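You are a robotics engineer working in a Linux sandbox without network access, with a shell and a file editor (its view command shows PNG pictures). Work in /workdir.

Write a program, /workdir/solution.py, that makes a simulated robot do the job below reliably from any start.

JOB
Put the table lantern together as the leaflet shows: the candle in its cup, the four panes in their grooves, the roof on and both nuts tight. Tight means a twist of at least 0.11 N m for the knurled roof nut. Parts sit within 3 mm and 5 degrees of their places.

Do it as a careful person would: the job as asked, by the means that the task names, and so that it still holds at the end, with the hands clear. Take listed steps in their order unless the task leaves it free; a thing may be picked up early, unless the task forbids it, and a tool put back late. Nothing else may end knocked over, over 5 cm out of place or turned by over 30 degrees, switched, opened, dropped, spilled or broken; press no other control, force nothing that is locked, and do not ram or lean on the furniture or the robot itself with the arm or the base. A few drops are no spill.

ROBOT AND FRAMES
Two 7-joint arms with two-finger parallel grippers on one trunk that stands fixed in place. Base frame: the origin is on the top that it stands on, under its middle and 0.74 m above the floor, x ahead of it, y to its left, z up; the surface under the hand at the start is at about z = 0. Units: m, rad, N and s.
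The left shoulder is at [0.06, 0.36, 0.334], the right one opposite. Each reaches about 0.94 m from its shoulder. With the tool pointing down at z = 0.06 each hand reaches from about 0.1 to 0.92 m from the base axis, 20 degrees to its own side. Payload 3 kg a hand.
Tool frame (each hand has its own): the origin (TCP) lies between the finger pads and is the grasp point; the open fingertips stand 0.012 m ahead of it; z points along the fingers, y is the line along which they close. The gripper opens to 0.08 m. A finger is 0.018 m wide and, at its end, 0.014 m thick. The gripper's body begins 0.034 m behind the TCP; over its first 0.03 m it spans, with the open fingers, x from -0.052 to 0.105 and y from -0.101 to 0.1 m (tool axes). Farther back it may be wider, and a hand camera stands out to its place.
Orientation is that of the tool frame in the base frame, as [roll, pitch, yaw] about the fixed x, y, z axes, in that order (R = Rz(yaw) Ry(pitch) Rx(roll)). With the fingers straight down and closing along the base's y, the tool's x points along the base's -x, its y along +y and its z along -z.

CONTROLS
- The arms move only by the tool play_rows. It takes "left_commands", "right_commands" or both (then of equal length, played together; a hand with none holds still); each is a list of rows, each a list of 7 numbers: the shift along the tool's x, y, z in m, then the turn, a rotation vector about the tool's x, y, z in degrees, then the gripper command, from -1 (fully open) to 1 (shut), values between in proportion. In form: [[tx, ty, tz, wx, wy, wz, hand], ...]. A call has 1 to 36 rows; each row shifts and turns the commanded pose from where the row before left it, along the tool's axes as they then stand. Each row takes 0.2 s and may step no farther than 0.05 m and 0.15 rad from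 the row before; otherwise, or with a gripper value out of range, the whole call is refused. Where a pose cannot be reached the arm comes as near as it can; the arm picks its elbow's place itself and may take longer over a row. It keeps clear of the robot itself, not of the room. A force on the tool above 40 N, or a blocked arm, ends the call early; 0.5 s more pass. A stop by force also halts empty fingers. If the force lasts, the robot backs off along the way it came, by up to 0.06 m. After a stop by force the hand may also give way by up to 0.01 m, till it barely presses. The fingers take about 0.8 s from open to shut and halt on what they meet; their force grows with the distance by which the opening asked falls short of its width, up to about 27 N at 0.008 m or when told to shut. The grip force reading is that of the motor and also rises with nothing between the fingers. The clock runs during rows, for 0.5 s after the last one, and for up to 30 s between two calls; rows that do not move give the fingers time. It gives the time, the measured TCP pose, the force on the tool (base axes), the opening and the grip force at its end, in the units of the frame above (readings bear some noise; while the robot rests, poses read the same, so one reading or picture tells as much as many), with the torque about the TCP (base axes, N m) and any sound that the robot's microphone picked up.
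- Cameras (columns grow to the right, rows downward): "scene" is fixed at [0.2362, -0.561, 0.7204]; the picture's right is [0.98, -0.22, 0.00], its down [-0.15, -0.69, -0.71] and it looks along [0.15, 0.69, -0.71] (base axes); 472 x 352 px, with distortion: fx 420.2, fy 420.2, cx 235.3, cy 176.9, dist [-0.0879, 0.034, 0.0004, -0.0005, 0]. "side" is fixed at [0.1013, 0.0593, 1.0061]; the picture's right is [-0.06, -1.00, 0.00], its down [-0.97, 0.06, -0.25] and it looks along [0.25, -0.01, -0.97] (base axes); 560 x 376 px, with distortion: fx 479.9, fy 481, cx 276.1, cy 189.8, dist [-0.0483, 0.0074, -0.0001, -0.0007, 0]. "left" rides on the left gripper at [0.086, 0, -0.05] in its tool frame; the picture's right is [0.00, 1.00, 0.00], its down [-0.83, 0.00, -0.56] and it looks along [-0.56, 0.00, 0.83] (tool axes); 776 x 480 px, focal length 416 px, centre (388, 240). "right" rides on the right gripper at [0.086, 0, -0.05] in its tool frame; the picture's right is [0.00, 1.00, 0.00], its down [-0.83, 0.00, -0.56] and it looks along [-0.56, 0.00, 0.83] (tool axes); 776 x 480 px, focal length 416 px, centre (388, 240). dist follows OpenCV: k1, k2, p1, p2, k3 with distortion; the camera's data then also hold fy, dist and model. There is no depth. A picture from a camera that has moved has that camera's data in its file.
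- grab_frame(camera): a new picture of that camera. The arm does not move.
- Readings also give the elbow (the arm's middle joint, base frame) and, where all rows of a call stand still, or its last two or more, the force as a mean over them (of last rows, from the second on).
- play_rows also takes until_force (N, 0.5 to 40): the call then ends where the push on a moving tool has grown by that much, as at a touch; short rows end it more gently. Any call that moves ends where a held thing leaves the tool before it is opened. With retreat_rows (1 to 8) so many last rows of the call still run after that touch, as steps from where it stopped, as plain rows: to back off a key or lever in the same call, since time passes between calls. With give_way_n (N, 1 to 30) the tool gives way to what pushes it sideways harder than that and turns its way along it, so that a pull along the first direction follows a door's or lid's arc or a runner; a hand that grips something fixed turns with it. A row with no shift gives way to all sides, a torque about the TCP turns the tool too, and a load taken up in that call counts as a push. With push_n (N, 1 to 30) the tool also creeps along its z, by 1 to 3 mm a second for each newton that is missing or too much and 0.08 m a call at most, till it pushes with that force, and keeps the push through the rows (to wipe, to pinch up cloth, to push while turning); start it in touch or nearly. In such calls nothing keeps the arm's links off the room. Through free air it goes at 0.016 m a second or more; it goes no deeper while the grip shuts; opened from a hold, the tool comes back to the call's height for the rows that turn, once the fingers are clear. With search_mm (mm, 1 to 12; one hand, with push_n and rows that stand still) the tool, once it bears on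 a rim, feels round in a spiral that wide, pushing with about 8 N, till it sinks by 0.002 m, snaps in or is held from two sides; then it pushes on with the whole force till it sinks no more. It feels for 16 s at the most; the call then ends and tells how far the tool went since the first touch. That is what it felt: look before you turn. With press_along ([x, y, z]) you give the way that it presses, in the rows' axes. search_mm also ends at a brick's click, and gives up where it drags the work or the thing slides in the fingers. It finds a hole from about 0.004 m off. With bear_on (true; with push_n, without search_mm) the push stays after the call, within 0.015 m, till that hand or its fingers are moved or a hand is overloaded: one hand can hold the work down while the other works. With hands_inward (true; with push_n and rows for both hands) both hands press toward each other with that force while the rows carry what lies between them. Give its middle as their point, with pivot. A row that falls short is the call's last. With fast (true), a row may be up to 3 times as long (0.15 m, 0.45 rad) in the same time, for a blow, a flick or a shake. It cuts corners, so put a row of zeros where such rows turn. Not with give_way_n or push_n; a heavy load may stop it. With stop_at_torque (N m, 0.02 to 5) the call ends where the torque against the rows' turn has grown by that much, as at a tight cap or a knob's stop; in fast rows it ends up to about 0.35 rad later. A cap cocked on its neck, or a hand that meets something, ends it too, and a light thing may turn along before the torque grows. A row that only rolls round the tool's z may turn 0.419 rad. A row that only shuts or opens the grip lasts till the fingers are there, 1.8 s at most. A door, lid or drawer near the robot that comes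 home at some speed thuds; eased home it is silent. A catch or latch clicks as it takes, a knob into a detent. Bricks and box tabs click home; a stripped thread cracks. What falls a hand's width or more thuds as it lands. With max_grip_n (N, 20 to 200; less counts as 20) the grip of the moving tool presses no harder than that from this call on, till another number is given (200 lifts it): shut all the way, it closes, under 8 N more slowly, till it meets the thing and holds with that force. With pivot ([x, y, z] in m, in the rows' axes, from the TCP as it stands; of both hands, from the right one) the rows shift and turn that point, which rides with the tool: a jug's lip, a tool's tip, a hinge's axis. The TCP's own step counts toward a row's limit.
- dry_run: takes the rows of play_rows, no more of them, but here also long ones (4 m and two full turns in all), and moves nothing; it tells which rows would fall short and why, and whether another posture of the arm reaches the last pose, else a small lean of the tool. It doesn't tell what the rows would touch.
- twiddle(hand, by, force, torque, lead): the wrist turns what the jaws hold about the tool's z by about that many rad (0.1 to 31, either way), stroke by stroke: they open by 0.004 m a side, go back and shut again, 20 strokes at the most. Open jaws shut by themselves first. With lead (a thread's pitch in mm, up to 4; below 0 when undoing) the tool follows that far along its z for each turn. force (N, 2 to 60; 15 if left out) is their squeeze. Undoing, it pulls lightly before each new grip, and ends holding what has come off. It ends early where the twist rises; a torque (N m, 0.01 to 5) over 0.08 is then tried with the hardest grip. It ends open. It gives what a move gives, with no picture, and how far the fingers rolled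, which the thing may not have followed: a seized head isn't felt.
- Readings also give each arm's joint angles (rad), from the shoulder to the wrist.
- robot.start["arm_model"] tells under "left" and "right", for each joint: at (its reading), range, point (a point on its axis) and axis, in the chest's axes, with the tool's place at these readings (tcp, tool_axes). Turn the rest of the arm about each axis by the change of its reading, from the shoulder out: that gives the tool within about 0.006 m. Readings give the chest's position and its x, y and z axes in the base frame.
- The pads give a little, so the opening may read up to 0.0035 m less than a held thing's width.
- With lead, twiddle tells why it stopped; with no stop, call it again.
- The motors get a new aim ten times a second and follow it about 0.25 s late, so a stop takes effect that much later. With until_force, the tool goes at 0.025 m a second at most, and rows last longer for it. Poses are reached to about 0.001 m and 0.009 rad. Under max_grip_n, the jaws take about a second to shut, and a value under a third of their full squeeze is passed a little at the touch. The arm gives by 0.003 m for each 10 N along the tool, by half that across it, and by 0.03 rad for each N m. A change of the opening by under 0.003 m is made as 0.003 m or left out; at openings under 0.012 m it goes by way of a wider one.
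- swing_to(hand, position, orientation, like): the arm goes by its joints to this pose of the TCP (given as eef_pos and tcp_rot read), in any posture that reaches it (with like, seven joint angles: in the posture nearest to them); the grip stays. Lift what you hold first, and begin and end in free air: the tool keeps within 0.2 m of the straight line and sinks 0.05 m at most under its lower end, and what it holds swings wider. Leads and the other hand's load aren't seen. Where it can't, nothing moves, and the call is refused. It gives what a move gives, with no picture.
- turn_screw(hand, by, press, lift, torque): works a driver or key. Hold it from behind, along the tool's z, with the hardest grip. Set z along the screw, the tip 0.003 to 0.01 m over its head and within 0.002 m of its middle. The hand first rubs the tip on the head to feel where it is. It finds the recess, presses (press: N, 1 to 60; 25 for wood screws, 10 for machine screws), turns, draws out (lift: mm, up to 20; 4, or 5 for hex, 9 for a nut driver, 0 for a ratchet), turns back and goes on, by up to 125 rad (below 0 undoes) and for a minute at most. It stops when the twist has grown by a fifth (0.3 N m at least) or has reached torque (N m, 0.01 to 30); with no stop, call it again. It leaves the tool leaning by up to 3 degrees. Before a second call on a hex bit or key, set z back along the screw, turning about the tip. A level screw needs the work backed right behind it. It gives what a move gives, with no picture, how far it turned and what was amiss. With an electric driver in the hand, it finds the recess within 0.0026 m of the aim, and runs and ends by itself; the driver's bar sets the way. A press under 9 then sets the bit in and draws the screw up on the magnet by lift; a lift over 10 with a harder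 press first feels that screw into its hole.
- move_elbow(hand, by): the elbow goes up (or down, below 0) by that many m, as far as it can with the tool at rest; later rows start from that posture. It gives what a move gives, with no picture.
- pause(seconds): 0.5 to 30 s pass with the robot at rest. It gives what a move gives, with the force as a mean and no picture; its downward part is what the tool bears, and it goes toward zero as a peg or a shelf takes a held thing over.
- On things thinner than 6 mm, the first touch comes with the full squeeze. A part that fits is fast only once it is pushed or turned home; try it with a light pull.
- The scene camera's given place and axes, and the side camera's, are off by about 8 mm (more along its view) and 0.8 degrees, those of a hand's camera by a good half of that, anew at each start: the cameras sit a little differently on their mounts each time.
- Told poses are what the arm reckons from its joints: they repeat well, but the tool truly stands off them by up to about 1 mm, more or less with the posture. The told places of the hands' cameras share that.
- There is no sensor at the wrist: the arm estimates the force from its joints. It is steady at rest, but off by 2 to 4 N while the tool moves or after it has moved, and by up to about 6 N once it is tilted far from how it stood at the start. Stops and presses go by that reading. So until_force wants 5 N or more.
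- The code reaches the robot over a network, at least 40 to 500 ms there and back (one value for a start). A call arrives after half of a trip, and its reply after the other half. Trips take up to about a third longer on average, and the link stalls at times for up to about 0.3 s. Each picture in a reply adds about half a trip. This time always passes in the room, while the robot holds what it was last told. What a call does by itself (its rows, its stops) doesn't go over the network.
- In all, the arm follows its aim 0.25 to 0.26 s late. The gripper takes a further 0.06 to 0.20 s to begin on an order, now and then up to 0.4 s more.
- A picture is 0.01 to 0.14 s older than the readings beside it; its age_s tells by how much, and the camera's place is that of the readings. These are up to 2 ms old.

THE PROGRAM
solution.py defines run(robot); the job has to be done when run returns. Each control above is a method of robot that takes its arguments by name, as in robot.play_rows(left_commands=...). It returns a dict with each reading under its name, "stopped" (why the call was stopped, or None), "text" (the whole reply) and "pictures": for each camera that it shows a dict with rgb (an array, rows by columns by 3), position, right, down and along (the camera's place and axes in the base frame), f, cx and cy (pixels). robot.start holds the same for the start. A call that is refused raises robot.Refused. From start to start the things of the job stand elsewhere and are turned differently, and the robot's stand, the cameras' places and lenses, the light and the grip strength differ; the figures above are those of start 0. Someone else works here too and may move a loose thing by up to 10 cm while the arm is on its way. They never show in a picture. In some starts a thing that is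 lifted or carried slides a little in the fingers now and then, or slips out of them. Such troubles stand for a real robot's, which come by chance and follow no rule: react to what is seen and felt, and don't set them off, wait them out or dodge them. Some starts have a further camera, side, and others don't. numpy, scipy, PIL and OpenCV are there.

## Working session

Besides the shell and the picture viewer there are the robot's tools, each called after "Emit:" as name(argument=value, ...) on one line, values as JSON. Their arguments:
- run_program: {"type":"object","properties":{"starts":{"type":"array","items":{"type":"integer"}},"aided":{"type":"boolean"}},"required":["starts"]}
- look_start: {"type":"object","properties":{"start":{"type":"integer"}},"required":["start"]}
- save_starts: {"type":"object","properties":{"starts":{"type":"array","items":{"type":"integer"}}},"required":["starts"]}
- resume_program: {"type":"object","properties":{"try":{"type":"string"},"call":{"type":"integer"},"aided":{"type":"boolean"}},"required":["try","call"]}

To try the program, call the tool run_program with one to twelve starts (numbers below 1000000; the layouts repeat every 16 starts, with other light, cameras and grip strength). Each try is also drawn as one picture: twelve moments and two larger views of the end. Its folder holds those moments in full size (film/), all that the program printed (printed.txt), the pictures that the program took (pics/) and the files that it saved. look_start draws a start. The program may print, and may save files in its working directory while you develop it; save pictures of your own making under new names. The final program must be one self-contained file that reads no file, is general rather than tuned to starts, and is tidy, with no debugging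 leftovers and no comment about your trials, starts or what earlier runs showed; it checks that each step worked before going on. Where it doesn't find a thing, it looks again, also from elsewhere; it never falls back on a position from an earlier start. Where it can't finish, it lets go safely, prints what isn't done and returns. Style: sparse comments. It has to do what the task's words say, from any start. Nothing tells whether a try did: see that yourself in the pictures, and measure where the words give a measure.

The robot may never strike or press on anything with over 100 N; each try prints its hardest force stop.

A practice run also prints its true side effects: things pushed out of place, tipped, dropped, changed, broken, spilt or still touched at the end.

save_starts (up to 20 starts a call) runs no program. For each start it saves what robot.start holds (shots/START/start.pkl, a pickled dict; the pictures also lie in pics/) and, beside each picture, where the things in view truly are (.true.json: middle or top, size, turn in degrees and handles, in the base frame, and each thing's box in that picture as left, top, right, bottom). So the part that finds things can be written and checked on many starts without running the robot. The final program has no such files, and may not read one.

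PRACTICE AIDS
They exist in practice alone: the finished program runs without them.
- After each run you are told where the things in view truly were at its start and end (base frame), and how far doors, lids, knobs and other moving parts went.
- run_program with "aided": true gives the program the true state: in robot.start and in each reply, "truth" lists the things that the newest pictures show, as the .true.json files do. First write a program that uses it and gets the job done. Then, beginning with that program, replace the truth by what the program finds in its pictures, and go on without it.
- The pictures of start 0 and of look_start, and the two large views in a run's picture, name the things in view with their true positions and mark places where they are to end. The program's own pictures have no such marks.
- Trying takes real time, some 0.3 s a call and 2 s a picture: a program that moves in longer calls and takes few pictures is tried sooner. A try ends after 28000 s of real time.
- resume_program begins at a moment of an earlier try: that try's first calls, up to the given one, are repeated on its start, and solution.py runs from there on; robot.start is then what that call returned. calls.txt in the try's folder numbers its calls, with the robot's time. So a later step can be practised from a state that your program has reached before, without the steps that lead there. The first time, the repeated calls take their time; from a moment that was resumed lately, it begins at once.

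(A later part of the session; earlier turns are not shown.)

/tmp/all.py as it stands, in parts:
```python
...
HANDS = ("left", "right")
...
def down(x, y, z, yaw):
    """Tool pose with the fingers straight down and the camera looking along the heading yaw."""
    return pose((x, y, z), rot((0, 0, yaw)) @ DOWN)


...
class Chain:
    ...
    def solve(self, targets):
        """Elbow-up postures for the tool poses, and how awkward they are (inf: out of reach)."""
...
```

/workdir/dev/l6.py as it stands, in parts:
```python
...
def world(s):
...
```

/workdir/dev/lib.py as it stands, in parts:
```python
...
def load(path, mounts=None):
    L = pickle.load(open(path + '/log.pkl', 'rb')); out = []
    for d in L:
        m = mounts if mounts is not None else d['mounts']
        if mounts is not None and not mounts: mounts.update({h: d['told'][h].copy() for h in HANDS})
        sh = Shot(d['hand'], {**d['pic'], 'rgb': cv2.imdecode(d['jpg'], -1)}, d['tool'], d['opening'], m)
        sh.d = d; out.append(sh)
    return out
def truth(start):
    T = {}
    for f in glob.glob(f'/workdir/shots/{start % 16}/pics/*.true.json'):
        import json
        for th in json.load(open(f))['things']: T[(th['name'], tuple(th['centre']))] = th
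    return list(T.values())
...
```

```bash
cd /workdir && cat dev/p6*.py
```

```text
# ------------------------------------------------------------------- scene

COUNT = {"frame": 1, "leaflet": 1, "rack": 1, "roof": 1, "candle": 1, "cup": 1, "nut": 2}
VIEWS = (((0.2, 0.12, 0, 92, 0.55), (0.36, 0.12, 0, 82, 0.62)),
         ((0.2, 0.24, -50, 88, 0.5), (0.42, 0.26, 0, 85, 0.5), (0.42, -0.02, -30, 85, 0.5),
          (0.14, 0.04, -110, 80, 0.5)))


class Scene:
    """What stands where, as the hands' cameras show it."""

    def __init__(self, robot):
        self.arms = Arms(robot)
        self.things = []
        self.frame = self.hand = self.load = None

    def named(self, name):
        return [thing for thing in self.things if thing.kind.name == name]

    def seated(self, name):
        return [thing for thing in self.named(name) if thing.on is self.frame]

    def loose(self, name):
        return [thing for thing in self.named(name) if thing.on is not self.frame]

    def bodies(self, *without):
        return ROBOT + [thing.body for thing in self.things if thing not in without]

    def hiding(self, *without):
        """All that may hide a thing in the working hand's picture."""
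        carried = [(self.load.kind.shape, self.arms.tool(self.hand) @ self.load.local)] if self.load else []
        return self.bodies(*without) + carried

    def bearing(self, hand, T):
        """Direction from the shoulder to a pose."""
        x, y = T[:2, 3] - self.arms.chain[hand].shoulder[:2]
        return float(np.clip(np.arctan2(y, x), -1.3, 1.3))

    def park(self, hand, facing=0.0):
        """Raise the arm out of the way, with the narrow side of its shoulder facing that way."""
        chain = self.arms.chain[hand]
        q = np.array([facing, -0.35, -facing, 0.8, 0, 1.3, 0])
        if np.abs(self.arms.joints(hand) - q).max() > 0.15:
            self.arms.swing(hand, chain.forward(q[None])[0][0], q)

    def use(self, hand, target=None):
        other = HANDS[hand == "left"]
        near = target is not None and norm((target[:3, 3] - self.arms.chain[other].shoulder)[:2]) < 0.28
        if near or self.hand == other:
            self.park(other, self.bearing(other, target) if near else 0.0)
        self.hand = hand

    def overview(self, hand, views):
        self.use(hand)
        shots = []
        for x, y, yaw, pitch, distance in views:
            target = np.array([x, y * SIDE[hand], 0])
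            tool = self.arms.viewpoint(hand, target, yaw * SIDE[hand] * DEG, pitch * DEG, distance)
            try:
                self.arms.swing(hand, tool)
            except Setback as setback:
                dbg('view', setback)
                continue
            shots.append(self.arms.look(hand))
        return shots

    def calibrate(self, hand, overview):
        """Find the frame, and the camera's place on its mount by turning the hand over it."""
        arms = self.arms
        for T in search(overview, KINDS["frame"], ROBOT)[:1]:
            yaws = wrap(heading(T), np.pi / 2) - SIDE[hand] * np.array([0, 80, 160, 220]) * DEG
            arms.swing(hand, down(*T[:2, 3], TRAVEL, yaws[0]))
            shots = []
            for yaw in yaws:
                arms.go(hand, down(*T[:2, 3], 0.22, yaw), turn=0.14)
                shots.append(arms.look(hand))
            arms.go(hand, overhead(arms.aim[hand]))
            T = fit(shots, FRAME, T, reach=24, mount=True)[0]
            T = max((T, T @ flat(0, 0, np.pi / 2)), key=lambda T: studs_shown(shots, T))
            T, share = fit(shots + overview, FRAME, T, reach=5, mount=True)
            dbg('calibrated', hand, T[:3, 3] * 1000, heading(T) / DEG, share, arms.mounts[hand][:3, 3] * 1000, [round(studs_shown(shots, T @ flat(0, 0, a)), 2) for a in (0, np.pi / 2)])
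            if share > 0.7:
                self.frame = Thing(KINDS["frame"], T)
                return True
            arms.mounts[hand] = arms.told[hand].copy()
        return False

    def survey(self):
        for hand in HANDS:
            self.arms.go(hand, raised(self.arms.aim[hand], max(0.02, 0.4 - self.arms.aim[hand][2, 3])))
            self.park(hand)
        shots = []
        for hand in HANDS:
            for views in VIEWS * 2:
                overview = self.overview(hand, views)
                if self.calibrate(hand, overview):
                    break
            else:
                raise Setback("the frame wasn't found")
            shots += overview
        self.things = [self.frame]
        self.discover(shots)

    def discover(self, shots):
        """Add the things that are missing, where the shots show them."""
        for name, count in COUNT.items():
            missing = count - len(self.named(name))
            for T in search(shots, KINDS[name], self.bodies())[:missing] if missing else ():
                thing = Thing(KINDS[name], T)
                self.things.append(thing)
                dbg('found', name, T[:3, 3] * 1000, round(heading(T) / DEG, 1))
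                if name == "rack":
                    self.things += [Thing(KINDS["pane"], pose((0, y, SLOT_FLOOR)), thing)
                                    for y in SLOTS[len(self.seated("pane")):]]

    def find(self, name):
        for views in VIEWS:
            for hand in sorted(HANDS, key=lambda hand: hand != self.hand):
                if not self.loose(name):
                    self.discover(self.overview(hand, views))
        if not self.loose(name):
            raise Setback(f"no {name} was found")

    def track(self, thing, shot):
        """Fit a standing thing anew, around its place if it was moved; tells whether it is there."""
        kind, before = thing.kind, thing.local
        covered = thing is self.frame and bool(self.seated("roof"))

        def places():
            yield before
            others = self.hiding(thing, *(part for part in self.things if part.on is thing))
            for T, _ in candidates([shot], KINDS["roof"] if covered else kind, others,
                                   before[:2, 3], 0.13, POST_TOP * covered):
                turn = wrap(heading(T) - heading(before), kind.period) if kind.period else 0
                yield flat(*T[:2, 3], heading(before) + turn)

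        for thing.local in places():
            T, share = fit([shot], kind.shape, thing.local, others=self.hiding(thing), reach=10)
            dbg('track', kind.name, T[:3, 3] * 1000, round(heading(T) / DEG, 2), 'moved', (T[:3, 3] - before[:3, 3]) * 1000, round(share, 2))
            if share > 0.5:
                thing.local = T
                return True
        thing.local = before
        return False

    def watch(self, shot, target):
        """Bring the target and its neighbours up to date; tells whether the target is there."""
        there = self.track(target, shot)
        for thing in self.things:
            if thing is not target and not thing.on and gap(thing.T, target.T)[0] < 0.25:
                edges = outline(shot, *thing.body, self.hiding(thing), 3)
                offsets = find_edges(shot, edges, 4)
                if len(offsets) > 25 and np.isfinite(offsets).mean() < 0.3:
                    self.track(thing, shot)
        return there
```

```bash
cd /workdir && cat dev/p7*.py; cat dev/debug.py; cat build.sh show.sh
```

```text
# --------------------------------------------------------------------- job

STEPS = (("cup", 1), ("candle", 1), ("pane", 4), ("roof", 1), ("nut", 2))
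NUDGES = np.array([(0, 0), (0, 0), (1.2, 0), (-1.2, 0), (0, 1.2), (0, -1.2), (2.4, 0), (-2.4, 0)]) * MM
STROKE = np.pi / 2
TIGHT = 0.11


class Job(Scene):
    def __init__(self, robot):
        super().__init__(robot)
        self.tried, self.tight = [], []

    def effort(self, hand, tools, opening, bodies, way=above):
        """How awkward it is to bring the hand to each of the poses (inf: it can't be done)."""
        chain = self.arms.chain[hand]
        q, cost = chain.solve([*tools, *map(way, tools)])
        cost = cost.reshape(2, -1).sum(0) + 4 * np.abs([tool[2, 0] for tool in tools])
        shoulders = [(SHOULDER, flat(*self.arms.chain[h].shoulder[:2], self.bearing(h, tools[0]))) for h in HANDS]
        points = np.vstack([apply(T, shape.points) for shape, T in bodies + shoulders])
        points = points[np.min([norm(points[:, :2] - tool[:2, 3]) for tool in tools], axis=0) < 0.3]
        for i, (tool, wrist) in enumerate(zip(tools, chain.forward(q)[1][:, 5])):
            room = clearance(tool, wrist, opening, points) if np.isfinite(cost[i]) else 0
            cost[i] += 3 * (1 - room / 0.04) ** 3 if room > 0.002 else np.inf
            cost[i] += 3 * sum(who == hand and np.less(gap(tool, failed), (0.02, 0.25)).all()
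                               for who, failed in self.tried)
        return cost

    def free_seats(self, name):
        return [seat for seat in SEATS[name]
                if all(gap(seat[0], part.local)[0] > 0.02 for part in self.seated(name))]

    def seating(self, hand, kind, holds):
        """Effort of seating a part: per way of holding it, per free seat, per way of facing."""
        seats = self.free_seats(kind.name)
        tools = [self.frame.T @ S @ inv(held) for held in holds for seat in seats for S in seat]
        return self.effort(hand, tools, kind.width + 0.008, self.bodies()).reshape(len(holds), len(seats), -1)

    def plan(self, things):
        """The next thing, hand, grasp and seat, chosen so that the others stay feasible."""
        kind, seats, best = things[0].kind, self.free_seats(things[0].kind.name), {}
        pane = kind.name == "pane"
        for hand, thing in itertools.product(HANDS, things):
            tools = grasps(thing)
            around = self.bodies(thing, *([*things, *self.named("rack")] if pane else []))
            taking = self.effort(hand, tools, kind.opening, around, above if pane else overhead)
            holds, which = np.unique([grip_on(thing, tool).round(6) for tool in tools], axis=0, return_inverse=True)
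            # What can't go straight to its seat can be set down and taken anew, except a pane.
            seating = np.minimum(self.seating(hand, kind, holds).min(2), np.inf if pane else 6)
            for j, cost in enumerate(taking + seating[which.ravel()].T + 0.8 * (hand != self.hand)):
                option = min(cost.min(), 99), thing, hand, tools[cost.argmin()], seats[j]
                best[thing, j] = min(best.get((thing, j), option), option, key=lambda o: o[0])
        pairings = [[best[pair] for pair in zip(things, order)]
                    for order in itertools.permutations(range(len(seats)))]
        option = min(min(pairings, key=lambda p: sum(o[0] for o in p)), key=lambda o: o[0])
        if option[0] == 99:
            raise Setback(f"no hand can get at the {kind.name}")
        dbg('plan', kind.name, round(option[0], 2), option[2], option[3][:3, 3] * 1000, rotvec(option[3][:3, :3] @ DOWN) / DEG)
        return option[1:]

    def hover(self, tool):
        """Go to the pose, with the camera tipped further down where the arm allows."""
        poses = [tipped(tool, angle * DEG) for angle in (12, 0)]
        cost = self.arms.chain[self.hand].solve(poses)[1]
        self.arms.swing(self.hand, poses[int(cost[0] > cost[1] + 0.7)])

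    def holds(self, kind):
        return abs(self.arms.opening(self.hand) - kind.width + 0.0005) < 0.002

    def sight(self, thing, tool):
        """Look at a thing from over the tool pose, and check that it hasn't gone elsewhere."""
        base, before = thing.on or thing, thing.T
        shot = self.arms.look(self.hand)
        if not self.watch(shot, base):
            if base is not self.frame:
                self.things = [other for other in self.things if base not in (other, other.on)]
            raise Setback(f"the {base.kind.name} isn't where it was")
        if gap(before, thing.T)[0] > 0.012:
            raise Setback(f"the {base.kind.name} has been moved")
        return shot, thing.T @ inv(before) @ tool

    def pick(self, name):
        self.find(name)
        thing, hand, grasp = self.plan(self.loose(name))
        arms, kind = self.arms, thing.kind
        self.use(hand)
        self.hover(grasp)
        arms.jaws(hand, kind.opening)
        shot, grasp = self.sight(thing, grasp)
        if name == "roof" and holes_shown([shot], thing.T @ flat(0, 0, np.pi / 2)) > holes_shown([shot], thing.T):
            thing.local = thing.T @ flat(0, 0, np.pi / 2)
            raise Setback("the roof's holes lie on its other diagonal")
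        self.tried.append((hand, grasp))
        if not arms.reaches(hand, overhead(grasp), grasp):
            raise Setback(f"the {hand} arm doesn't reach the {name}")
        arms.go(hand, overhead(grasp), back(grasp, 0.05))
        shot, base = arms.look(hand), thing.on or thing
        T, share = fit([shot], *base.body, others=self.hiding(base))
        dbg('near', base.kind.name, (T[:3, 3] - base.T[:3, 3]) * 1000, round(share, 2))
        if share < 0.3:
            raise Setback(f"the {name} isn't under the hand")
        if base is thing:
            grasp, thing.local = T @ inv(thing.T) @ grasp, T
        arms.go(hand, back(grasp, 0.035))
        arms.go(hand, grasp, step=0.005, until_force=10)
        arms.jaws(hand, 0)
        if not self.holds(kind):
            raise Setback(f"the jaws missed the {name}")
        held = grip_on(thing, arms.tool(hand))
        if name == "pane":
            shot = arms.look(hand)
            held = inv(shot.tool) @ pane_in_hand(shot, shot.tool @ held, slid=False)
        else: arms.look(hand)  # dbg
        dbg('held', held[:3, 3] * 1000)
        self.things.remove(thing)
        self.load = Thing(kind, held)
        self.taken = thing
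        arms.go(hand, back(grasp, 0.03), step=0.01)
        arms.go(hand, overhead(grasp))
        self.tried.pop()

    def regard(self, shot):
        """Check that the load is still held, and follow a slide in the fingers."""
        kind, T = self.load.kind, shot.tool @ self.load.local
        if not self.holds(kind):
            raise Setback(f"the {kind.name} has slipped out")
        if kind.name == "pane":
            seen, share = pane_in_hand(shot, T, slid=True), 1
        else:
            seen, share = fit([shot], kind.shape, T, (0.002, 0.002, 0.003, 0.03, 0.03, 0.03),
                              self.bodies(), reach=14)
        dbg('regard', kind.name, (inv(T) @ seen)[:3, 3] * 1000, rotvec(inv(T) @ seen) / DEG, round(share, 2))
        if share > 0.4 and np.greater(gap(T, seen), (0.0015, 2.5 * DEG)).any():
            dbg('SLID')
            self.load.local = inv(shot.tool) @ seen

    def lower(self, goal, entry):
        """Lower the load till it bears; tells whether it got to the goal."""
        arms, hand = self.arms, self.hand
        arms.go(hand, raised(goal, entry + 0.004))
        if not arms.move(hand, raised(goal, entry - 0.005), step=0.0015, until_force=8):
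            arms.move(hand, raised(goal, -0.004), step=0.004, until_force=8)
        if not self.holds(self.load.kind):
            raise Setback(f"the {self.load.kind.name} has slipped out")
        dbg('short by', (arms.tool(hand)[:3, 3] - goal[:3, 3]) * 1000)
        return arms.tool(hand)[2, 3] - goal[2, 3] < min(entry / 2, 0.005)

    def let_go(self, local, on=None):
        arms, hand = self.arms, self.hand
        thing = Thing(self.load.kind, local, on)
        self.things.append(thing)
        self.load = None
        arms.jaws(hand, thing.kind.width + 0.012)
        arms.go(hand, back(arms.aim[hand], 0.03), step=0.01)
        arms.go(hand, overhead(arms.aim[hand]))
        return thing

    def set_down(self):
        """Put the load on a free spot of the table."""
        arms, hand, held = self.arms, self.hand, self.load.local
        points = np.vstack([apply(T, shape.points) for shape, T in self.bodies()])
        spots = np.array(list(itertools.product(np.arange(0.16, 0.48, 0.02), np.arange(-0.3, 0.31, 0.02))))
        room = np.array([norm(points[:, :2] - spot).min() for spot in spots]) - self.load.kind.shape.half[0, 0]
        score = np.minimum(room, 0.08) - 0.1 * norm(spots - (0.3, 0))
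        places = [flat(*spots[i], a) for i in np.argsort(-score)[:8] for a in QUARTERS]
        cost = self.effort(hand, [T @ inv(held) for T in places], self.load.kind.opening, self.bodies())
        goal = places[cost.argmin()] @ inv(held)
        dbg('set down', places[cost.argmin()][:3, 3] * 1000, cost.min())
        arms.swing(hand, overhead(goal))
        if not self.lower(goal, 0.01):
            self.tried.append((hand, goal))
            raise Setback(f"the {self.load.kind.name} couldn't be set down")
        self.let_go(places[cost.argmin()])

    def place(self):
        arms, hand, load, name = self.arms, self.hand, self.load, self.load.kind.name
        seat, cost = self.seating(hand, load.kind, load.local)
        dbg('seat', name, seat[:3, 3] * 1000, round(heading(seat) / DEG), round(cost, 2))
        if name != "pane" and np.isinf(cost):
            return self.set_down()
        arms.swing(hand, overhead(self.frame.T @ seat @ inv(load.local)))
        for nudge in NUDGES:
            self.regard(self.sight(self.frame, np.eye(4))[0])
            goal = self.frame.T @ seat @ flat(*nudge) @ inv(load.local)
            arms.go(hand, raised(goal, TRAVEL - goal[2, 3]), raised(goal, ENTRY[name] + 0.012))
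            shot = arms.look(hand)
            T, share = fit([shot], FRAME, self.frame.T, (0.002, 0.002, 1e-5, 1e-5, 1e-5, 0.01), self.hiding(self.frame))
            dbg('near frame', (T[:3, 3] - self.frame.T[:3, 3]) * 1000, round(share, 2))
            if share > 0.5:
                self.frame.local = T
            if name != "pane": _ = load.local; self.regard(shot); load.local = _  # dbg
            goal = self.frame.T @ seat @ flat(*nudge) @ inv(load.local)
            if self.lower(goal, ENTRY[name]):
                return self.verify(self.let_go(seat, self.frame))
            arms.look(hand)  # dbg
            arms.go(hand, raised(arms.aim[hand], TRAVEL - arms.aim[hand][2, 3]), step=0.02)
        self.tried.append((hand, goal))
        raise Setback(f"the {name} doesn't go into its seat")

    def verify(self, part):
        shot = self.arms.look(self.hand)
        T, share = fit([shot], *part.body, (0.003, 0.003, 1e-5, 1e-5, 1e-5, 0.03), self.hiding(part))
        dbg('verify', part.kind.name, (inv(part.T) @ T)[:3, 3] * 1000, round(share, 2), len(outline(shot, *part.body, self.hiding(part), 5)['uv']))

    def strokes(self, centre, count):
        arms, hand = self.arms, self.hand
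        start, end = (centre @ flat(0, 0, s * STROKE / 2) for s in (-1, 1))
        for _ in range(count):
            arms.go(hand, start, turn=0.4)
            arms.jaws(hand, 0)
            if not self.holds(KINDS["nut"]):
                raise Setback("the jaws missed the nut on its stud")
            arms.go(hand, end, turn=0.3)
            arms.jaws(hand, 0.028)

    def twists(self, centre):
        """The twist that the nut withstands, over four short turns."""
        arms, hand, found = self.arms, self.hand, []
        arms.go(hand, centre, turn=0.4)
        for k in range(1, 5):
            arms.jaws(hand, 0)
            arms.go(hand, centre @ flat(0, 0, 9 * k * DEG), turn=0.06)
            loaded = arms.now[hand + "_torque"][2]
            arms.jaws(hand, 0.028)
            found.append(loaded - arms.now[hand + "_torque"][2])
        dbg('twists', np.array(found))
        return sorted(found)

    def tighten(self, nut):
        arms = self.arms
        x, y = nut.local[:2, 3]
        local = down(x, y, POST_TOP + ROOF_PLATE + 0.0168, np.arctan2(-y, -x))
        tools = [self.frame.T @ local @ flat(0, 0, a) for a in np.linspace(-STROKE, STROKE, 5) / 2]
        self.use(min(HANDS, key=lambda hand: arms.chain[hand].solve(tools)[1].max() + (hand != self.hand)))
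        hand = self.hand
        arms.swing(hand, overhead(tools[2]))
        arms.jaws(hand, 0.03)
        centre = self.sight(self.frame, tools[2])[1]
        arms.go(hand, overhead(centre), back(centre, 0.025))
        arms.look(hand)  # dbg
        arms.go(hand, centre, step=0.004, until_force=10)
        self.strokes(centre, 24)
        for _ in range(6):
            self.strokes(centre, 2)
            if self.twists(centre)[-2] > TIGHT:
                self.strokes(centre, 1)
                self.tight.append(nut)
                break
        arms.go(hand, centre, turn=0.4)
        arms.look(hand)  # dbg
        arms.go(hand, back(centre, 0.03), step=0.01)
        arms.go(hand, overhead(centre))

    def retreat(self):
        """Back off to the travel height; what has left the fingers is expected below them."""
        arms, hand, load = self.arms, self.hand, self.load
        tool = arms.aim[hand] = arms.tool(hand)
        arms.look(hand)  # dbg
        if load and not self.holds(load.kind):
            self.load = None
            T = tool @ load.local
            self.things.append(self.taken if norm((T - self.taken.T)[:2, 3]) < 0.03 else
                               Thing(load.kind, flat(*T[:2, 3], heading(T))))
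        elif not load and arms.grip[hand] == 1:
            arms.jaws(hand, arms.opening(hand) + 0.014)
        if tool[2, 3] < TRAVEL - 0.01:
            arms.move(hand, overhead(tool), step=0.02)

    def step(self, name):
        if name == "nut" and len(self.tight) < len(self.seated("nut")):
            self.tighten(self.seated("nut")[-1])
        elif self.load:
            self.place()
        else:
            self.pick(name)

    def done(self, name):
        return len(self.tight if name == "nut" else self.seated(name))

    def assemble(self):
        self.survey()
        for name, count in STEPS:
            setbacks = 0
            while self.done(name) < count:
                try:
                    self.step(name)
                except Setback as setback:
                    print(setback)
                    dbg('SETBACK', setback)
                    setbacks += 1
                    self.retreat()
                    if setbacks > 5:
                        raise
        self.park(self.hand)



# ---- DEV ONLY ----
import pickle
np.set_printoptions(precision=2, suppress=True, linewidth=200)
LOG = []
_dbg = []
def dbg(*a):
    _dbg.append(' '.join(str(x) for x in a))
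_look, _call, _init = Arms.look, Arms.call, Arms.__init__
class _Spy:
    def __init__(s, robot): s._r = robot; s.n = 0; s.pic = None
    def __getattr__(s, k):
        v = getattr(s._r, k)
        if k in ('start', 'Refused'): return v
        def f(**a):
            s.n += 1
            r = v(**a)
            if k == 'grab_frame': s.pic = r
            return r
        return f
def _i(self, robot):
    _init(self, _Spy(robot))
def _l(self, hand, *a, **k):
    sh = _look(self, hand, *a, **k); r = self.robot.pic; p = r['pictures'][hand]
    import inspect
    tag = '/'.join(f.function for f in inspect.stack()[1:4][::-1])
    LOG.append(dict(hand=hand, pic={k: v for k, v in p.items() if k != 'rgb'}, jpg=cv2.imencode('.png', np.asarray(p['rgb']))[1] if KEEP_RGB else None, tool=sh.tool.copy(), opening=sh.opening, truth=r.get('truth'), tag=tag, call=self.robot.n, time=self.now['time'], mounts={h: m.copy() for h, m in self.mounts.items()}, told=self.told))
    sh.number = len(LOG) - 1
    dbg(f'   pic {sh.number} call {self.robot.n} {hand} {tag}')
    return sh
def _c(self, control, **a):
    st = _call(self, control, **a)
    h = a.get('hand') or ('left' if 'left_commands' in a else 'right')
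    T = self.tool(h)
    opts = {k: v for k, v in a.items() if not k.endswith('commands') and k not in ('hand', 'position', 'orientation', 'like')}
    dbg(f'   [{self.robot.n} {self.now["time"]}] {control} {h} {opts or ""} p', T[:3, 3] * 1000, 'r', rotvec(T[:3, :3] @ DOWN) / DEG, 'F', self.force(h), 'M', self.now[h + '_torque'], 'open', self.opening(h), self.now[h + '_gripper_force'], 'q', self.joints(h), st or '')
    extra = [l for l in self.now['text'].split('\n') if not l.startswith(('time', 'left_', 'right_', 'chest', 'left joints', 'right joints'))]
    if extra: dbg('      >>', extra)
    return st
KEEP_RGB = True
Arms.__init__, Arms.look, Arms.call = _i, _l, _c
def save_log():
    pickle.dump(LOG, open('log.pkl', 'wb'))
    open('debug.txt', 'w').write('\n'.join(_dbg) + '\n')
import base64
def snap(J, name, **extra):
    A = J.arms
    st = dict(mounts=A.mounts, told=A.told, aim=A.aim, grip=A.grip, busy=J.busy, call=A.robot.n, chain={h: vars(A.chain[h]) for h in HANDS},
              things=[(t.kind.name, t.T, J.seated.get(t)) for t in J.things], extra=extra)
    open(f'state_{name}.txt', 'w').write(base64.b64encode(pickle.dumps(st)).decode())
    dbg('SNAP', name, 'call', A.robot.n)
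def restore(robot, text):
    st = pickle.loads(base64.b64decode(text))
    def init(self, robot):
        self.robot, self.now = _Spy(robot), robot.start
        self.robot.n = st['call']
        self.chain = {h: Chain.__new__(Chain) for h in HANDS}
        for h in HANDS: vars(self.chain[h]).update(st['chain'][h])
        self.mounts, self.told, self.aim, self.grip = st['mounts'], st['told'], st['aim'], st['grip']
    Arms.__init__ = init
    J = Job(robot); J.busy = st['busy']
    for n, T, S in st['things']:
        t = Thing(KINDS[n], T); J.things.append(t)
        if S is not None: J.seated[t] = S
        if n == 'frame': J.frame = t
    return J, st['extra']
#!/bin/bash
cd /workdir; cat dev/p[0-9]*.py "$@" > solution.py; python3 -m py_compile solution.py
#!/bin/bash
sed 's/ q \[[^]]*\]//; s/play_rows //; s/  */ /g; s/the commanded pose now lies.*//; s/np.float64//g' | grep -v '^ pic\|>> ."stopped in' | cut -c1-${1:-230}
```

```bash
cd /workdir && cat dev/l6.py dev/lib.py; cat dev/t8.py; ls shots | head -40
```

```text
# offline planning on the true layouts
from lib import *
import lib, time
class R:
    Refused=Exception
def world(s):
    r=R(); r.start=pickle.load(open(f'/workdir/shots/{s}/start.pkl','rb'))
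    J=Job(r)
    for t in truth(s):
        n=t['name'].split()[-1]
        if n not in COUNT: continue
        th=Thing(KINDS[n],flat(*t['centre'][:2],t['yaw']*DEG)); J.things.append(th)
        if n=='frame': J.frame=th
        if n=='rack': J.things+=[Thing(KINDS['pane'],pose((0,y,SLOT_FLOOR)),th) for y in SLOTS]
    extra={2:(0.30,-0.08),12:(0.31,-0.05),9:None,5:None}
    if J.frame is None: J.frame=Thing(KINDS['frame'],flat(*extra[s],-88*DEG)); J.things.append(J.frame)
    J.hand='right'
    return J
if __name__=='__main__':
  lib.dbg=lambda *a:None
  for s in map(int,sys.argv[1:]) if sys.argv[1:] else range(16):
    J=world(s); out=[]; t0=time.time()
    for name,count in STEPS:
        for k in range(count):
            if not J.loose(name): continue
            try: th,hand,tool,seat=J.plan(J.loose(name))
            except Setback as e: out.append(name+' FAIL'); continue
            J.things.remove(th); held=grip_on(th,tool); j=[x is seat for x in J.free_seats(name)].index(True); c=J.seating(hand,th.kind,[held])[0,j]; seat=seat[c.argmin()]; c=c.min()
            tk=J.effort(hand,[tool],th.kind.opening,J.bodies(th.on,*(J.loose("pane") if name=="pane" else [])),above if name=='pane' else overhead)[0]
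            lean=-np.arcsin(tool[2,0])/DEG
            out.append(f"{name[:3]} {hand[0]} {tk:.1f}+{c:.1f}"+(f" L{lean:.0f}" if abs(lean)>1 else ''))
            J.hand=hand; J.things.append(Thing(th.kind,seat,J.frame))
    print(s,' | '.join(out),f'{time.time()-t0:.0f}s')
import glob, os, pickle, sys
_d = os.path.dirname(os.path.abspath(__file__))
def dbg(*a): print(*a)
open('/tmp/all.py', 'w').write(''.join(open(_f).read() for _f in sorted(glob.glob(_d + '/p[0-9]*.py'))))
exec(compile(open('/tmp/all.py').read(), '/tmp/all.py', 'exec'))
np.set_printoptions(precision=2, suppress=True, linewidth=200)
TOLD = {'left': pose(np.array([84.7, -1.25, -50.35]) * MM, Rotation.from_euler('xyz', [-34.2, 0, 90], degrees=True).as_matrix()),
        'right': pose(np.array([86.15, 0.2, -50.75]) * MM, Rotation.from_euler('xyz', [-34.2, 0, 90], degrees=True).as_matrix())}
def campose(p):
    C = np.column_stack([p['right'], p['down'], p['along']]); U, _, V = np.linalg.svd(C)
    return pose(p['position'], U @ V)
def load_old(path, mounts):
    out = {}
    for d in pickle.load(open(path, 'rb')):
        if d['cam'] in HANDS:
            out[d['tag']] = Shot(d['cam'], d, campose(d) @ inv(TOLD[d['cam']]), d['state'][d['cam'] + '_opening'], mounts)
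    return out
def picture(shot, gamma=0.7):
    return (np.clip(shot.rgb * shot.table / 255, 0, 1) ** gamma * 255).astype(np.uint8)[:, :, ::-1].copy()
def overlay(shot, bodies, scale=2, reach=4, step=5, crop=None, gamma=0.7):
    im = cv2.resize(picture(shot, gamma), None, fx=scale, fy=scale, interpolation=cv2.INTER_CUBIC)
    alluv = []
    for i, (shape, T) in enumerate(bodies):
        pts = outline(shot, shape, T, bodies[:i] + bodies[i + 1:], step)
        off = find_edges(shot, pts, reach)
        alluv.append(pts['uv'])
        for uv, o in zip(pts['uv'], off):
            c = (0, 0, 255) if np.isnan(o) else (0, 255, 0) if abs(o) < 1 else (255, 255, 0)
            cv2.circle(im, tuple(np.round(((uv + 0.5) * scale - 0.5) * 16).astype(int)), 16, c, -1, cv2.LINE_AA, 4)
    if crop:
        uv = np.vstack(alluv); c = ((uv.min(0) + uv.max(0)) / 2 * scale) if len(uv) else np.array(im.shape[1::-1]) / 2
        im = cv2.getRectSubPix(im, crop, (float(round(c[0])), float(round(c[1]))))
    return im
def montage(ims, n, path='/workdir/my/a.png'):
    ims = list(ims)
    while len(ims) % n: ims.append(ims[0] * 0)
    cv2.imwrite(path, np.vstack([np.hstack(ims[i:i + n]) for i in range(0, len(ims), n)]))
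def load(path, mounts=None):
    L = pickle.load(open(path + '/log.pkl', 'rb')); out = []
    for d in L:
        m = mounts if mounts is not None else d['mounts']
        if mounts is not None and not mounts: mounts.update({h: d['told'][h].copy() for h in HANDS})
        sh = Shot(d['hand'], {**d['pic'], 'rgb': cv2.imdecode(d['jpg'], -1)}, d['tool'], d['opening'], m)
        sh.d = d; out.append(sh)
    return out
def truth(start):
    T = {}
    for f in glob.glob(f'/workdir/shots/{start % 16}/pics/*.true.json'):
        import json
        for th in json.load(open(f))['things']: T[(th['name'], tuple(th['centre']))] = th
    return list(T.values())
def plot(x, curves, marks=(), title='', size=(420, 220), lim=(-0.2, 1.6)):
    im = np.full((size[1], size[0], 3), 255, np.uint8)
    X = lambda v: (np.asarray(v) - x[0]) / (x[-1] - x[0]) * size[0]; Y = lambda v: (lim[1] - np.asarray(v)) / (lim[1] - lim[0]) * size[1]
    for y in np.arange(0, lim[1], 0.5): cv2.line(im, (0, int(Y(y))), (size[0], int(Y(y))), (220, 220, 220))
    for m in marks: cv2.line(im, (int(X(m)), 0), (int(X(m)), size[1]), (0, 200, 200))
    for c, col in zip(curves, ((0, 0, 255), (0, 160, 0), (255, 0, 0), (0, 0, 0), (200, 0, 200))):
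        cv2.polylines(im, [np.column_stack([X(x), Y(c)]).astype(np.int32)], False, col)
    cv2.putText(im, title, (5, 15), 0, 0.5, (0, 0, 0)); im[:, -1] = im[-1] = 0
    return im
def run(robot):
    J = Job(robot); A = J.arms
    def dry(hand, *goals):
        t = robot.dry_run(**{hand + '_commands': A.rows(hand, goals, 0.25, 1.0)})['text']
        return 'ok' if 'fall short' not in t else t[:420]
    try:
        for hand in HANDS:
            A.go(hand, raised(A.aim[hand], 0.15)); J.park(hand)
        for r in (0.3, 0.28, 0.26, 0.24):
            T = down(0.06 + r * 0.8, -0.36 + r * 0.6, 0.32, 0)
            A.swing('right', T)
            print(r, A.joints('right'), [dry('right', raised(T, z - 0.32))[:60] for z in (0.125, 0.042, 0.0155)])
        print(dry('right', raised(T, -0.2)))
        for f in (20, 50):
            J.park('right', f * DEG); print(A.joints('right'))
            A.swing('left', down(0.25, -0.29, 0.32, -106 * DEG)); A.jaws('left', 0.024)
            for x, y in ((206, -307), (205, -316), (213, -284), (212, -293), (220, -307), (235, -307)):
                T = down(x * MM, y * MM, 0.32, -106 * DEG)
                print(f, x, y, dry('left', T, raised(T, -0.208))[:200])
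            J.park('left')
        A.swing('left', down(0.1, 0.12, 0.32, -90 * DEG)); A.jaws('left', 0.03)
        for lean in (0, -9, -18):
          for yaw in (-75, -90, -105):
            T = tipped(down(-0.006, 0.078, 0.017, yaw * DEG), lean * DEG)
            print(lean, yaw, dry('left', overhead(T), T)[:200])
    except Setback as e:
        dbg(e); print(e)
    finally:
        save_log()
0
1
10
11
12
13
14
15
2
3
4
5
6
7
8
9
```

View /workdir/start0/pics/000_scene.png

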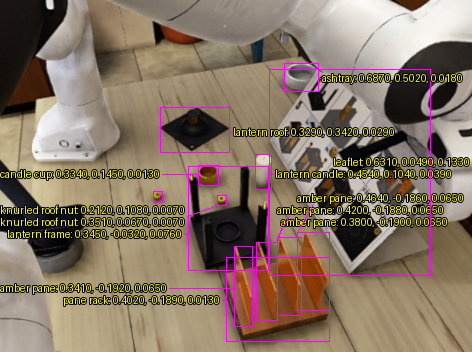

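```bash
cd /workdir/dev && cat > /tmp/q.py <<'E'
import sys; sys.path.insert(0,'/workdir/dev')
from lib import *
for s in range(16):
    print(s, '; '.join(f"{t['name'].split()[-1]} {t['centre'][0]*1000:.0f},{t['centre'][1]*1000:.0f}"+(f",{t['yaw']:.0f}" if t['name'].split()[-1] in ('frame','rack','roof','leaflet') else '') for t in sorted(truth(s),key=lambda t:t['name'].split()[-1]) if t['name'].split()[-1]!='pane'))
r=pickle.load(open('/workdir/shots/0/start.pkl','rb'))
for h in HANDS:
    m=r['arm_model'][h]; print(h); 
    for k in m: print(k, np.array(m[k]).round(3).tolist())
E
python3 /tmp/q.py; time python3 l6.py; nproc
```

```text
0 ashtray 687,502; candle 454,104; cup 334,145; frame 345,-32,-85; leaflet 631,49,-84; nut 212,108; nut 351,67; rack 402,-189,-88; roof 329,342,-148
1 candle 90,-139; cup 298,99; frame 335,-163,-86; leaflet 648,-131,-69; nut 410,243; nut 226,-229; rack 302,-353,-104; roof 118,176,113
2 candle 215,141; cup 388,-184; leaflet 633,-94,-88; nut 140,9; nut 88,-16; rack 263,-332,-105; roof 392,211,-129; sign 737,-541
3 candle 486,-224; cup 126,-213; frame 306,-175,-96; leaflet 664,-195,-99; nut 220,86; nut 382,206; rack 374,-363,-104; roof 333,9,24
4 candle 181,-23; cup 207,-309; frame 325,-188,-95; leaflet 690,-189,-98; nut 261,-69; nut 340,92; rack 419,-365,-88; roof 451,-25,-59
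5 ashtray 724,552; candle 495,37; cup 138,74; frame 331,55,-90; leaflet 697,70,-90; nut 154,133; nut 247,320; roof 464,203,2
6 ashtray 664,378; candle 230,161; cup 189,-193; frame 337,-165,-83; leaflet 667,-75,-80; nut 289,204; nut 394,232; rack 469,-336,-58; roof 431,28,117
7 candle 97,200; cup 109,-3; frame 289,-65,-84; leaflet 617,-51,-81; nut 396,-30; nut 164,169; rack 370,-203,-83; roof 322,176,-72; sign 726,-524
8 candle 383,187; cup 393,65; frame 336,-98,-85; leaflet 656,-10,-98; nut 99,107; nut 238,319; rack 264,-324,-106; roof 259,128,-83
9 ashtray 669,554; candle 216,-5; cup 488,61; frame 341,12,-83; leaflet 663,133,-78; nut 193,133; nut 237,336; roof 388,283,-1; sign 787,-439
10 candle 144,-227; cup 109,15; frame 264,-128,-88; leaflet 562,-54,-103; nut 366,-35; nut 170,-62; rack 293,-317,-109; roof 273,130,-88; sign 672,-613
11 candle 382,10; cup 454,-128; frame 298,-105,-50; leaflet 589,55,-55; nut -6,78; nut 162,55; rack 393,-325,-34; roof 211,228,-168
12 ashtray 620,464; candle 214,87; cup 429,-130; leaflet 617,10,-80; nut 243,255; nut 57,123; rack 269,-270,-89; roof 353,176,90
13 candle 216,86; cup 453,-126; frame 332,-57,-91; leaflet 668,-119,-81; nut 247,248; nut 432,-30; rack 226,-250,-99; roof 393,204,111
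14 candle 453,101; cup 468,-23; frame 310,-12,-90; leaflet 656,94,-95; nut 272,131; nut 262,180; rack 403,-233,-81; roof 339,362,102; sign 704,-509
15 ashtray 640,517; candle 330,109; cup 352,427; frame 310,-24,-83; leaflet 618,-54,-96; nut 253,331; nut 330,225; rack 350,-251,-76; roof 115,159,39
left
at [0.053, -0.121, 0.002, 2.376, 0.001, 0.887, 0.054]
range [[-2.862, 2.862], [-1.728, 1.728], [-2.862, 2.862], [0.105, 3.037], [-2.862, 2.862], [-0.576, 3.124], [-3.648, 2.077]]
point [[0.06, 0.36, 0.0], [0.06, 0.36, 0.0], [0.022, 0.362, 0.314], [0.104, 0.358, 0.324], [0.453, 0.338, 0.145], [0.453, 0.338, 0.145], [0.541, 0.334, 0.038]]
axis [[0.0, 0.0, -1.0], [0.053, 0.999, 0.0], [0.12, -0.006, -0.993], [0.055, 0.998, 0.0], [-0.774, 0.042, 0.632], [0.054, 0.998, -0.0], [0.0, 0.0, 1.0]]
0 cup r 0.4+2.0 | can l 0.0+0.3 | pan l 0.0+1.1 | pan r 0.1+1.1 | pan r 0.3+1.1 | pan r 0.9+1.1 | roo r 0.5+0.0 | nut r 0.5+1.4 | nut r 4.0+2.7 L18 9s
1 cup r 0.0+1.9 | can l 0.2+0.3 | pan l 0.7+1.1 | pan l 0.9+1.1 | pan l 0.9+1.1 | pan r 2.4+2.7 L-18 | roo r 0.0+0.6 | nut r 0.0+1.7 | nut FAIL 9s
2 cup r 2.5+1.6 | can r 0.0+0.6 | pan l 0.2+1.1 | pan l 0.2+1.1 | pan l 0.6+1.1 | pane FAIL | roo l 0.2+0.0 | nut l 0.2+1.4 | nut l 3.9+2.6 L18 10s
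3 cup l 1.1+1.4 | can l 0.3+0.3 | pan r 0.3+1.6 | pan r 0.8+1.6 | pan l 1.8+1.1 | pan l 1.9+1.1 | roo l 0.0+0.0 | nut l 0.2+1.4 | nut l 0.7+1.4 7s
4 cup l 0.2+1.4 | can l 0.0+0.3 | pan r 0.2+1.5 | pan r 0.7+1.6 | pan r 0.0+5.2 | pane FAIL | roo l 0.0+0.0 | nut l 0.0+1.4 | nut l 1.9+2.6 L18 8s
5 cup r 0.0+1.4 | can r 0.0+0.3 | roo r 0.0+0.0 | nut r 0.0+1.4 | nut r 0.0+1.4 6s
6 cup l 0.1+1.4 | can r 0.0+1.0 | pan r 0.1+1.2 | pan r 0.0+1.4 | pan r 0.0+4.8 | pan l 1.7+2.8 L-18 | roo l 0.0+0.0 | nut l 0.2+1.4 | nut r 0.0+1.7 7s
7 cup l 2.2+1.4 | can r 0.4+inf | pan r 0.3+1.1 | pan r 0.0+1.7 | pan r 0.9+1.1 | pan l 0.1+1.1 | roo l 0.9+0.0 | nut r 0.0+1.6 | nut r 3.5+2.8 L18 9s
8 cup r 0.4+1.5 | can r 0.0+0.5 | pan l 0.1+1.1 | pan l 0.2+1.1 | pan l 0.4+1.1 | pane FAIL | roo r 0.0+0.1 | nut r 0.0+1.5 | nut r 0.1+1.6 7s
9 cup r 0.4+1.4 | can r 0.2+0.3 | roo r 0.1+0.0 | nut r 0.2+1.4 | nut r 0.2+1.4 4s
10 cup l 1.9+1.4 | can l 2.4+0.3 | pan l 0.0+1.1 | pan l 0.2+1.1 | pan l 0.2+1.1 | pan l 0.6+1.1 | roo l 1.1+0.0 | nut l 2.3+2.6 L18 | nut FAIL 8s
11 cup r 0.4+1.8 | can r 0.1+0.8 | pan r 0.5+1.1 | pan r 0.2+1.6 | pan l 0.9+1.1 | pan l 1.6+2.9 L-18 | roo r 0.0+0.5 | nut r 0.3+1.5 | nut FAIL 8s
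12 cup r 1.1+1.4 | can r 0.0+0.4 | pan l 0.0+1.1 | pan l 0.0+1.1 | pan l 0.0+1.1 | pan l 0.8+1.1 | roo l 0.4+0.0 | nut r 0.0+1.4 | nut r 1.7+2.8 L18 10s
13 cup r 1.2+1.4 | can r 0.0+0.4 | pan l 0.0+1.1 | pan l 0.0+1.1 | pan l 0.0+1.1 | pan l 0.4+1.1 | roo l 0.2+0.0 | nut r 0.0+1.4 | nut r 3.4+2.8 L18 10s
14 cup r 1.2+1.4 | can r 0.0+0.3 | pan r 0.0+1.1 | pan r 0.2+1.1 | pan r 0.6+1.1 | pan l 0.0+1.1 | roo r 1.0+0.0 | nut r 1.1+1.4 | nut l 1.2+1.4 8s
15 cup l 1.2+1.4 | can l 0.6+0.3 | pan l 0.0+1.1 | pan l 0.0+1.1 | pan l 0.0+1.1 | pan l 0.0+1.1 | roo r 0.0+0.0 | nut r 0.1+1.4 | nut r 0.1+1.4 8s
2Traceback (most recent call last):
  File "/tmp/q.py", line 8, in <module>
    for k in m: print(k, np.array(m[k]).round(3).tolist())
                         ~~~~~~~~~~~~~~~~~~~~^^^
numpy._core._exceptions._UFuncOutputCastingError: Cannot cast ufunc 'multiply' output from dtype('float64') to dtype('bool') with casting rule 'same_kind'

real	2m9.074s
user	2m8.378s
sys	0m0.824s
```

```bash
cd /workdir/dev && cat > /tmp/q.py <<'E'
import sys; sys.path.insert(0,'/workdir/dev')
from l6 import *
J=world(8); A=J.arms
ch=A.chain['right']
print(ch.axes.round(2), ch.limits.T)
for r in (0.3,0.28,0.26,0.24,0.22):
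    for z in (0.32,0.125,0.042,0.0155):
        q,c=ch.solve(down(0.06+r*0.8,-0.36+r*0.6,z,0)); print(r,z,q[0],c)
E
python3 /tmp/q.py; sed -n 1,60p l9.py
```

```text
[[ 0.    0.    1.  ]
 [-0.09  1.    0.  ]
 [-0.27 -0.02  0.96]
 [-0.22  0.97 -0.04]
 [ 0.79  0.16 -0.59]
 [-0.2   0.98  0.  ]
 [-0.    0.   -1.  ]] [[-2.86 -1.73 -2.86  0.1  -2.86 -0.58 -3.65]
 [ 2.86  1.73  2.86  3.04  2.86  3.12  2.08]]
0.3 0.32 [ 0.64 -0.81 -0.    2.81 -0.    1.14  0.64] [0.23]
0.3 0.125 [-0.31 -0.53  1.23  2.96  0.99  0.61 -0.01] [2.86]
0.3 0.042 [ 0.08  0.2   0.31  2.91 -0.95  0.07  1.33] [1.15]
0.3 0.0155 [ 0.64  0.31 -0.2   2.89 -0.81 -0.08  1.26] [0.9]
0.28 0.32 [ 0.64 -0.89 -0.    2.85 -0.    1.18  0.64] [0.37]
0.28 0.125 [ 1.68 -1.07 -1.46  2.98 -1.38  1.1   1.5 ] [4.01]
0.28 0.042 [-0.03  0.19  0.37  2.93 -1.16  0.07  1.49] [1.51]
0.28 0.0155 [ 0.78  0.33 -0.39  2.89 -1.12 -0.14  1.53] [1.31]
0.26 0.32 [ 0.64 -0.98  0.    2.9   0.    1.23  0.64] [0.53]
0.26 0.125 [ 1.61 -1.26 -1.49  3.03 -1.46  1.27  1.5 ] [inf]
0.26 0.042 [ 0.06  0.17  0.24  2.96 -1.29  0.04  1.59] [1.75]
0.26 0.0155 [ 1.08  0.4  -0.69  2.91 -1.24 -0.27  1.66] [1.86]
0.24 0.32 [ 0.51 -1.09  0.12  2.93  0.11  1.29  0.53] [0.72]
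0.24 0.125 [ 1.52 -1.36 -1.5   3.1  -1.49  1.36  1.48] [inf]
0.24 0.042 [ 1.15  0.3  -0.82  2.88 -1.77 -0.23  2.14] [inf]
0.24 0.0155 [ 1.37  0.54 -0.93  2.95 -1.25 -0.45  1.73] [2.44]
0.22 0.32 [ 1.57 -1.53 -0.7   2.9  -0.7   1.72  1.42] [1.29]
0.22 0.125 [ 1.41 -1.43 -1.52  3.17 -1.52  1.42  1.44] [inf]
0.22 0.042 [ 0.46  0.22  0.52  2.91  1.95 -0.12 -0.97] [2.76]
0.22 0.0155 [ 1.43  0.58 -0.97  3.02 -1.14 -0.52  1.63] [inf]
from l6 import *
def why(J,hand,tools,opening,bodies,way,labels):
    c=J.arms.chain[hand]; q,cost=c.solve(tools); c2=c.solve([way(t) for t in tools])[1]; W=c.forward(q)[1][:,5]
    sh=[(SHOULDER, flat(*J.arms.chain[h].shoulder[:2], J.bearing(h, tools[0]))) for h in HANDS]
    names={id(k.shape):n for n,k in KINDS.items()}; names.update({id(MAST):'mast',id(ARM_FEET):'feet',id(SHOULDER):'shoulder'})
    out=[]
    for t,w,a,b,l in zip(tools,W,cost,c2,labels):
        if np.isinf(a+b): out.append(f'{l}:IK{int(np.isinf(a))}{int(np.isinf(b))}'); continue
        r=[(clearance(t,w,opening,apply(T,s.points)),names[id(s)]) for s,T in bodies+sh]
        out.append(f"{l}:{a+b:.1f} "+','.join(f'{n[:4]}{x*1000:.0f}' for x,n in r if x<0.006))
    print(hand[0],' | '.join(out))
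def finish(J,upto):
    for name,count in STEPS:
        if name==upto: break
        for th,seat in zip(J.loose(name),SEATS[name]): th.local=seat[0]; th.on=J.frame
if __name__=='__main__':
  J=world(7); finish(J,'candle'); why(J,'right',[J.frame.T@S@down(0,0,.06,0) for S in SEATS['candle'][0]],0.044,J.bodies(),above,range(4))
  for s in (2,8,4):
    J=world(s); finish(J,'pane'); print('layout',s)
    for p in J.loose('pane')[:1]+J.loose('pane')[-1:]:
        print(p.T[:2,3]*1000)
        for hand in HANDS: why(J,hand,grasps(p),0.024,J.bodies(*J.loose('pane'),p.on),above,range(4))
  for s,xy in ((1,(.226,-.229)),(10,(.17,-.062)),(11,(-.006,.078))):
    J=world(s); finish(J,'nut'); print('layout',s)
    n=min(J.loose('nut'),key=lambda t:norm(t.T[:2,3]-xy)); n.local=flat(*n.T[:2,3])
    for hand in HANDS:
        why(J,hand,grasps(n)[::2],0.036,J.bodies(n),overhead,[f'{l}/{t}' for l in (0,-18,18,32) for t in range(0,360,30)])
```

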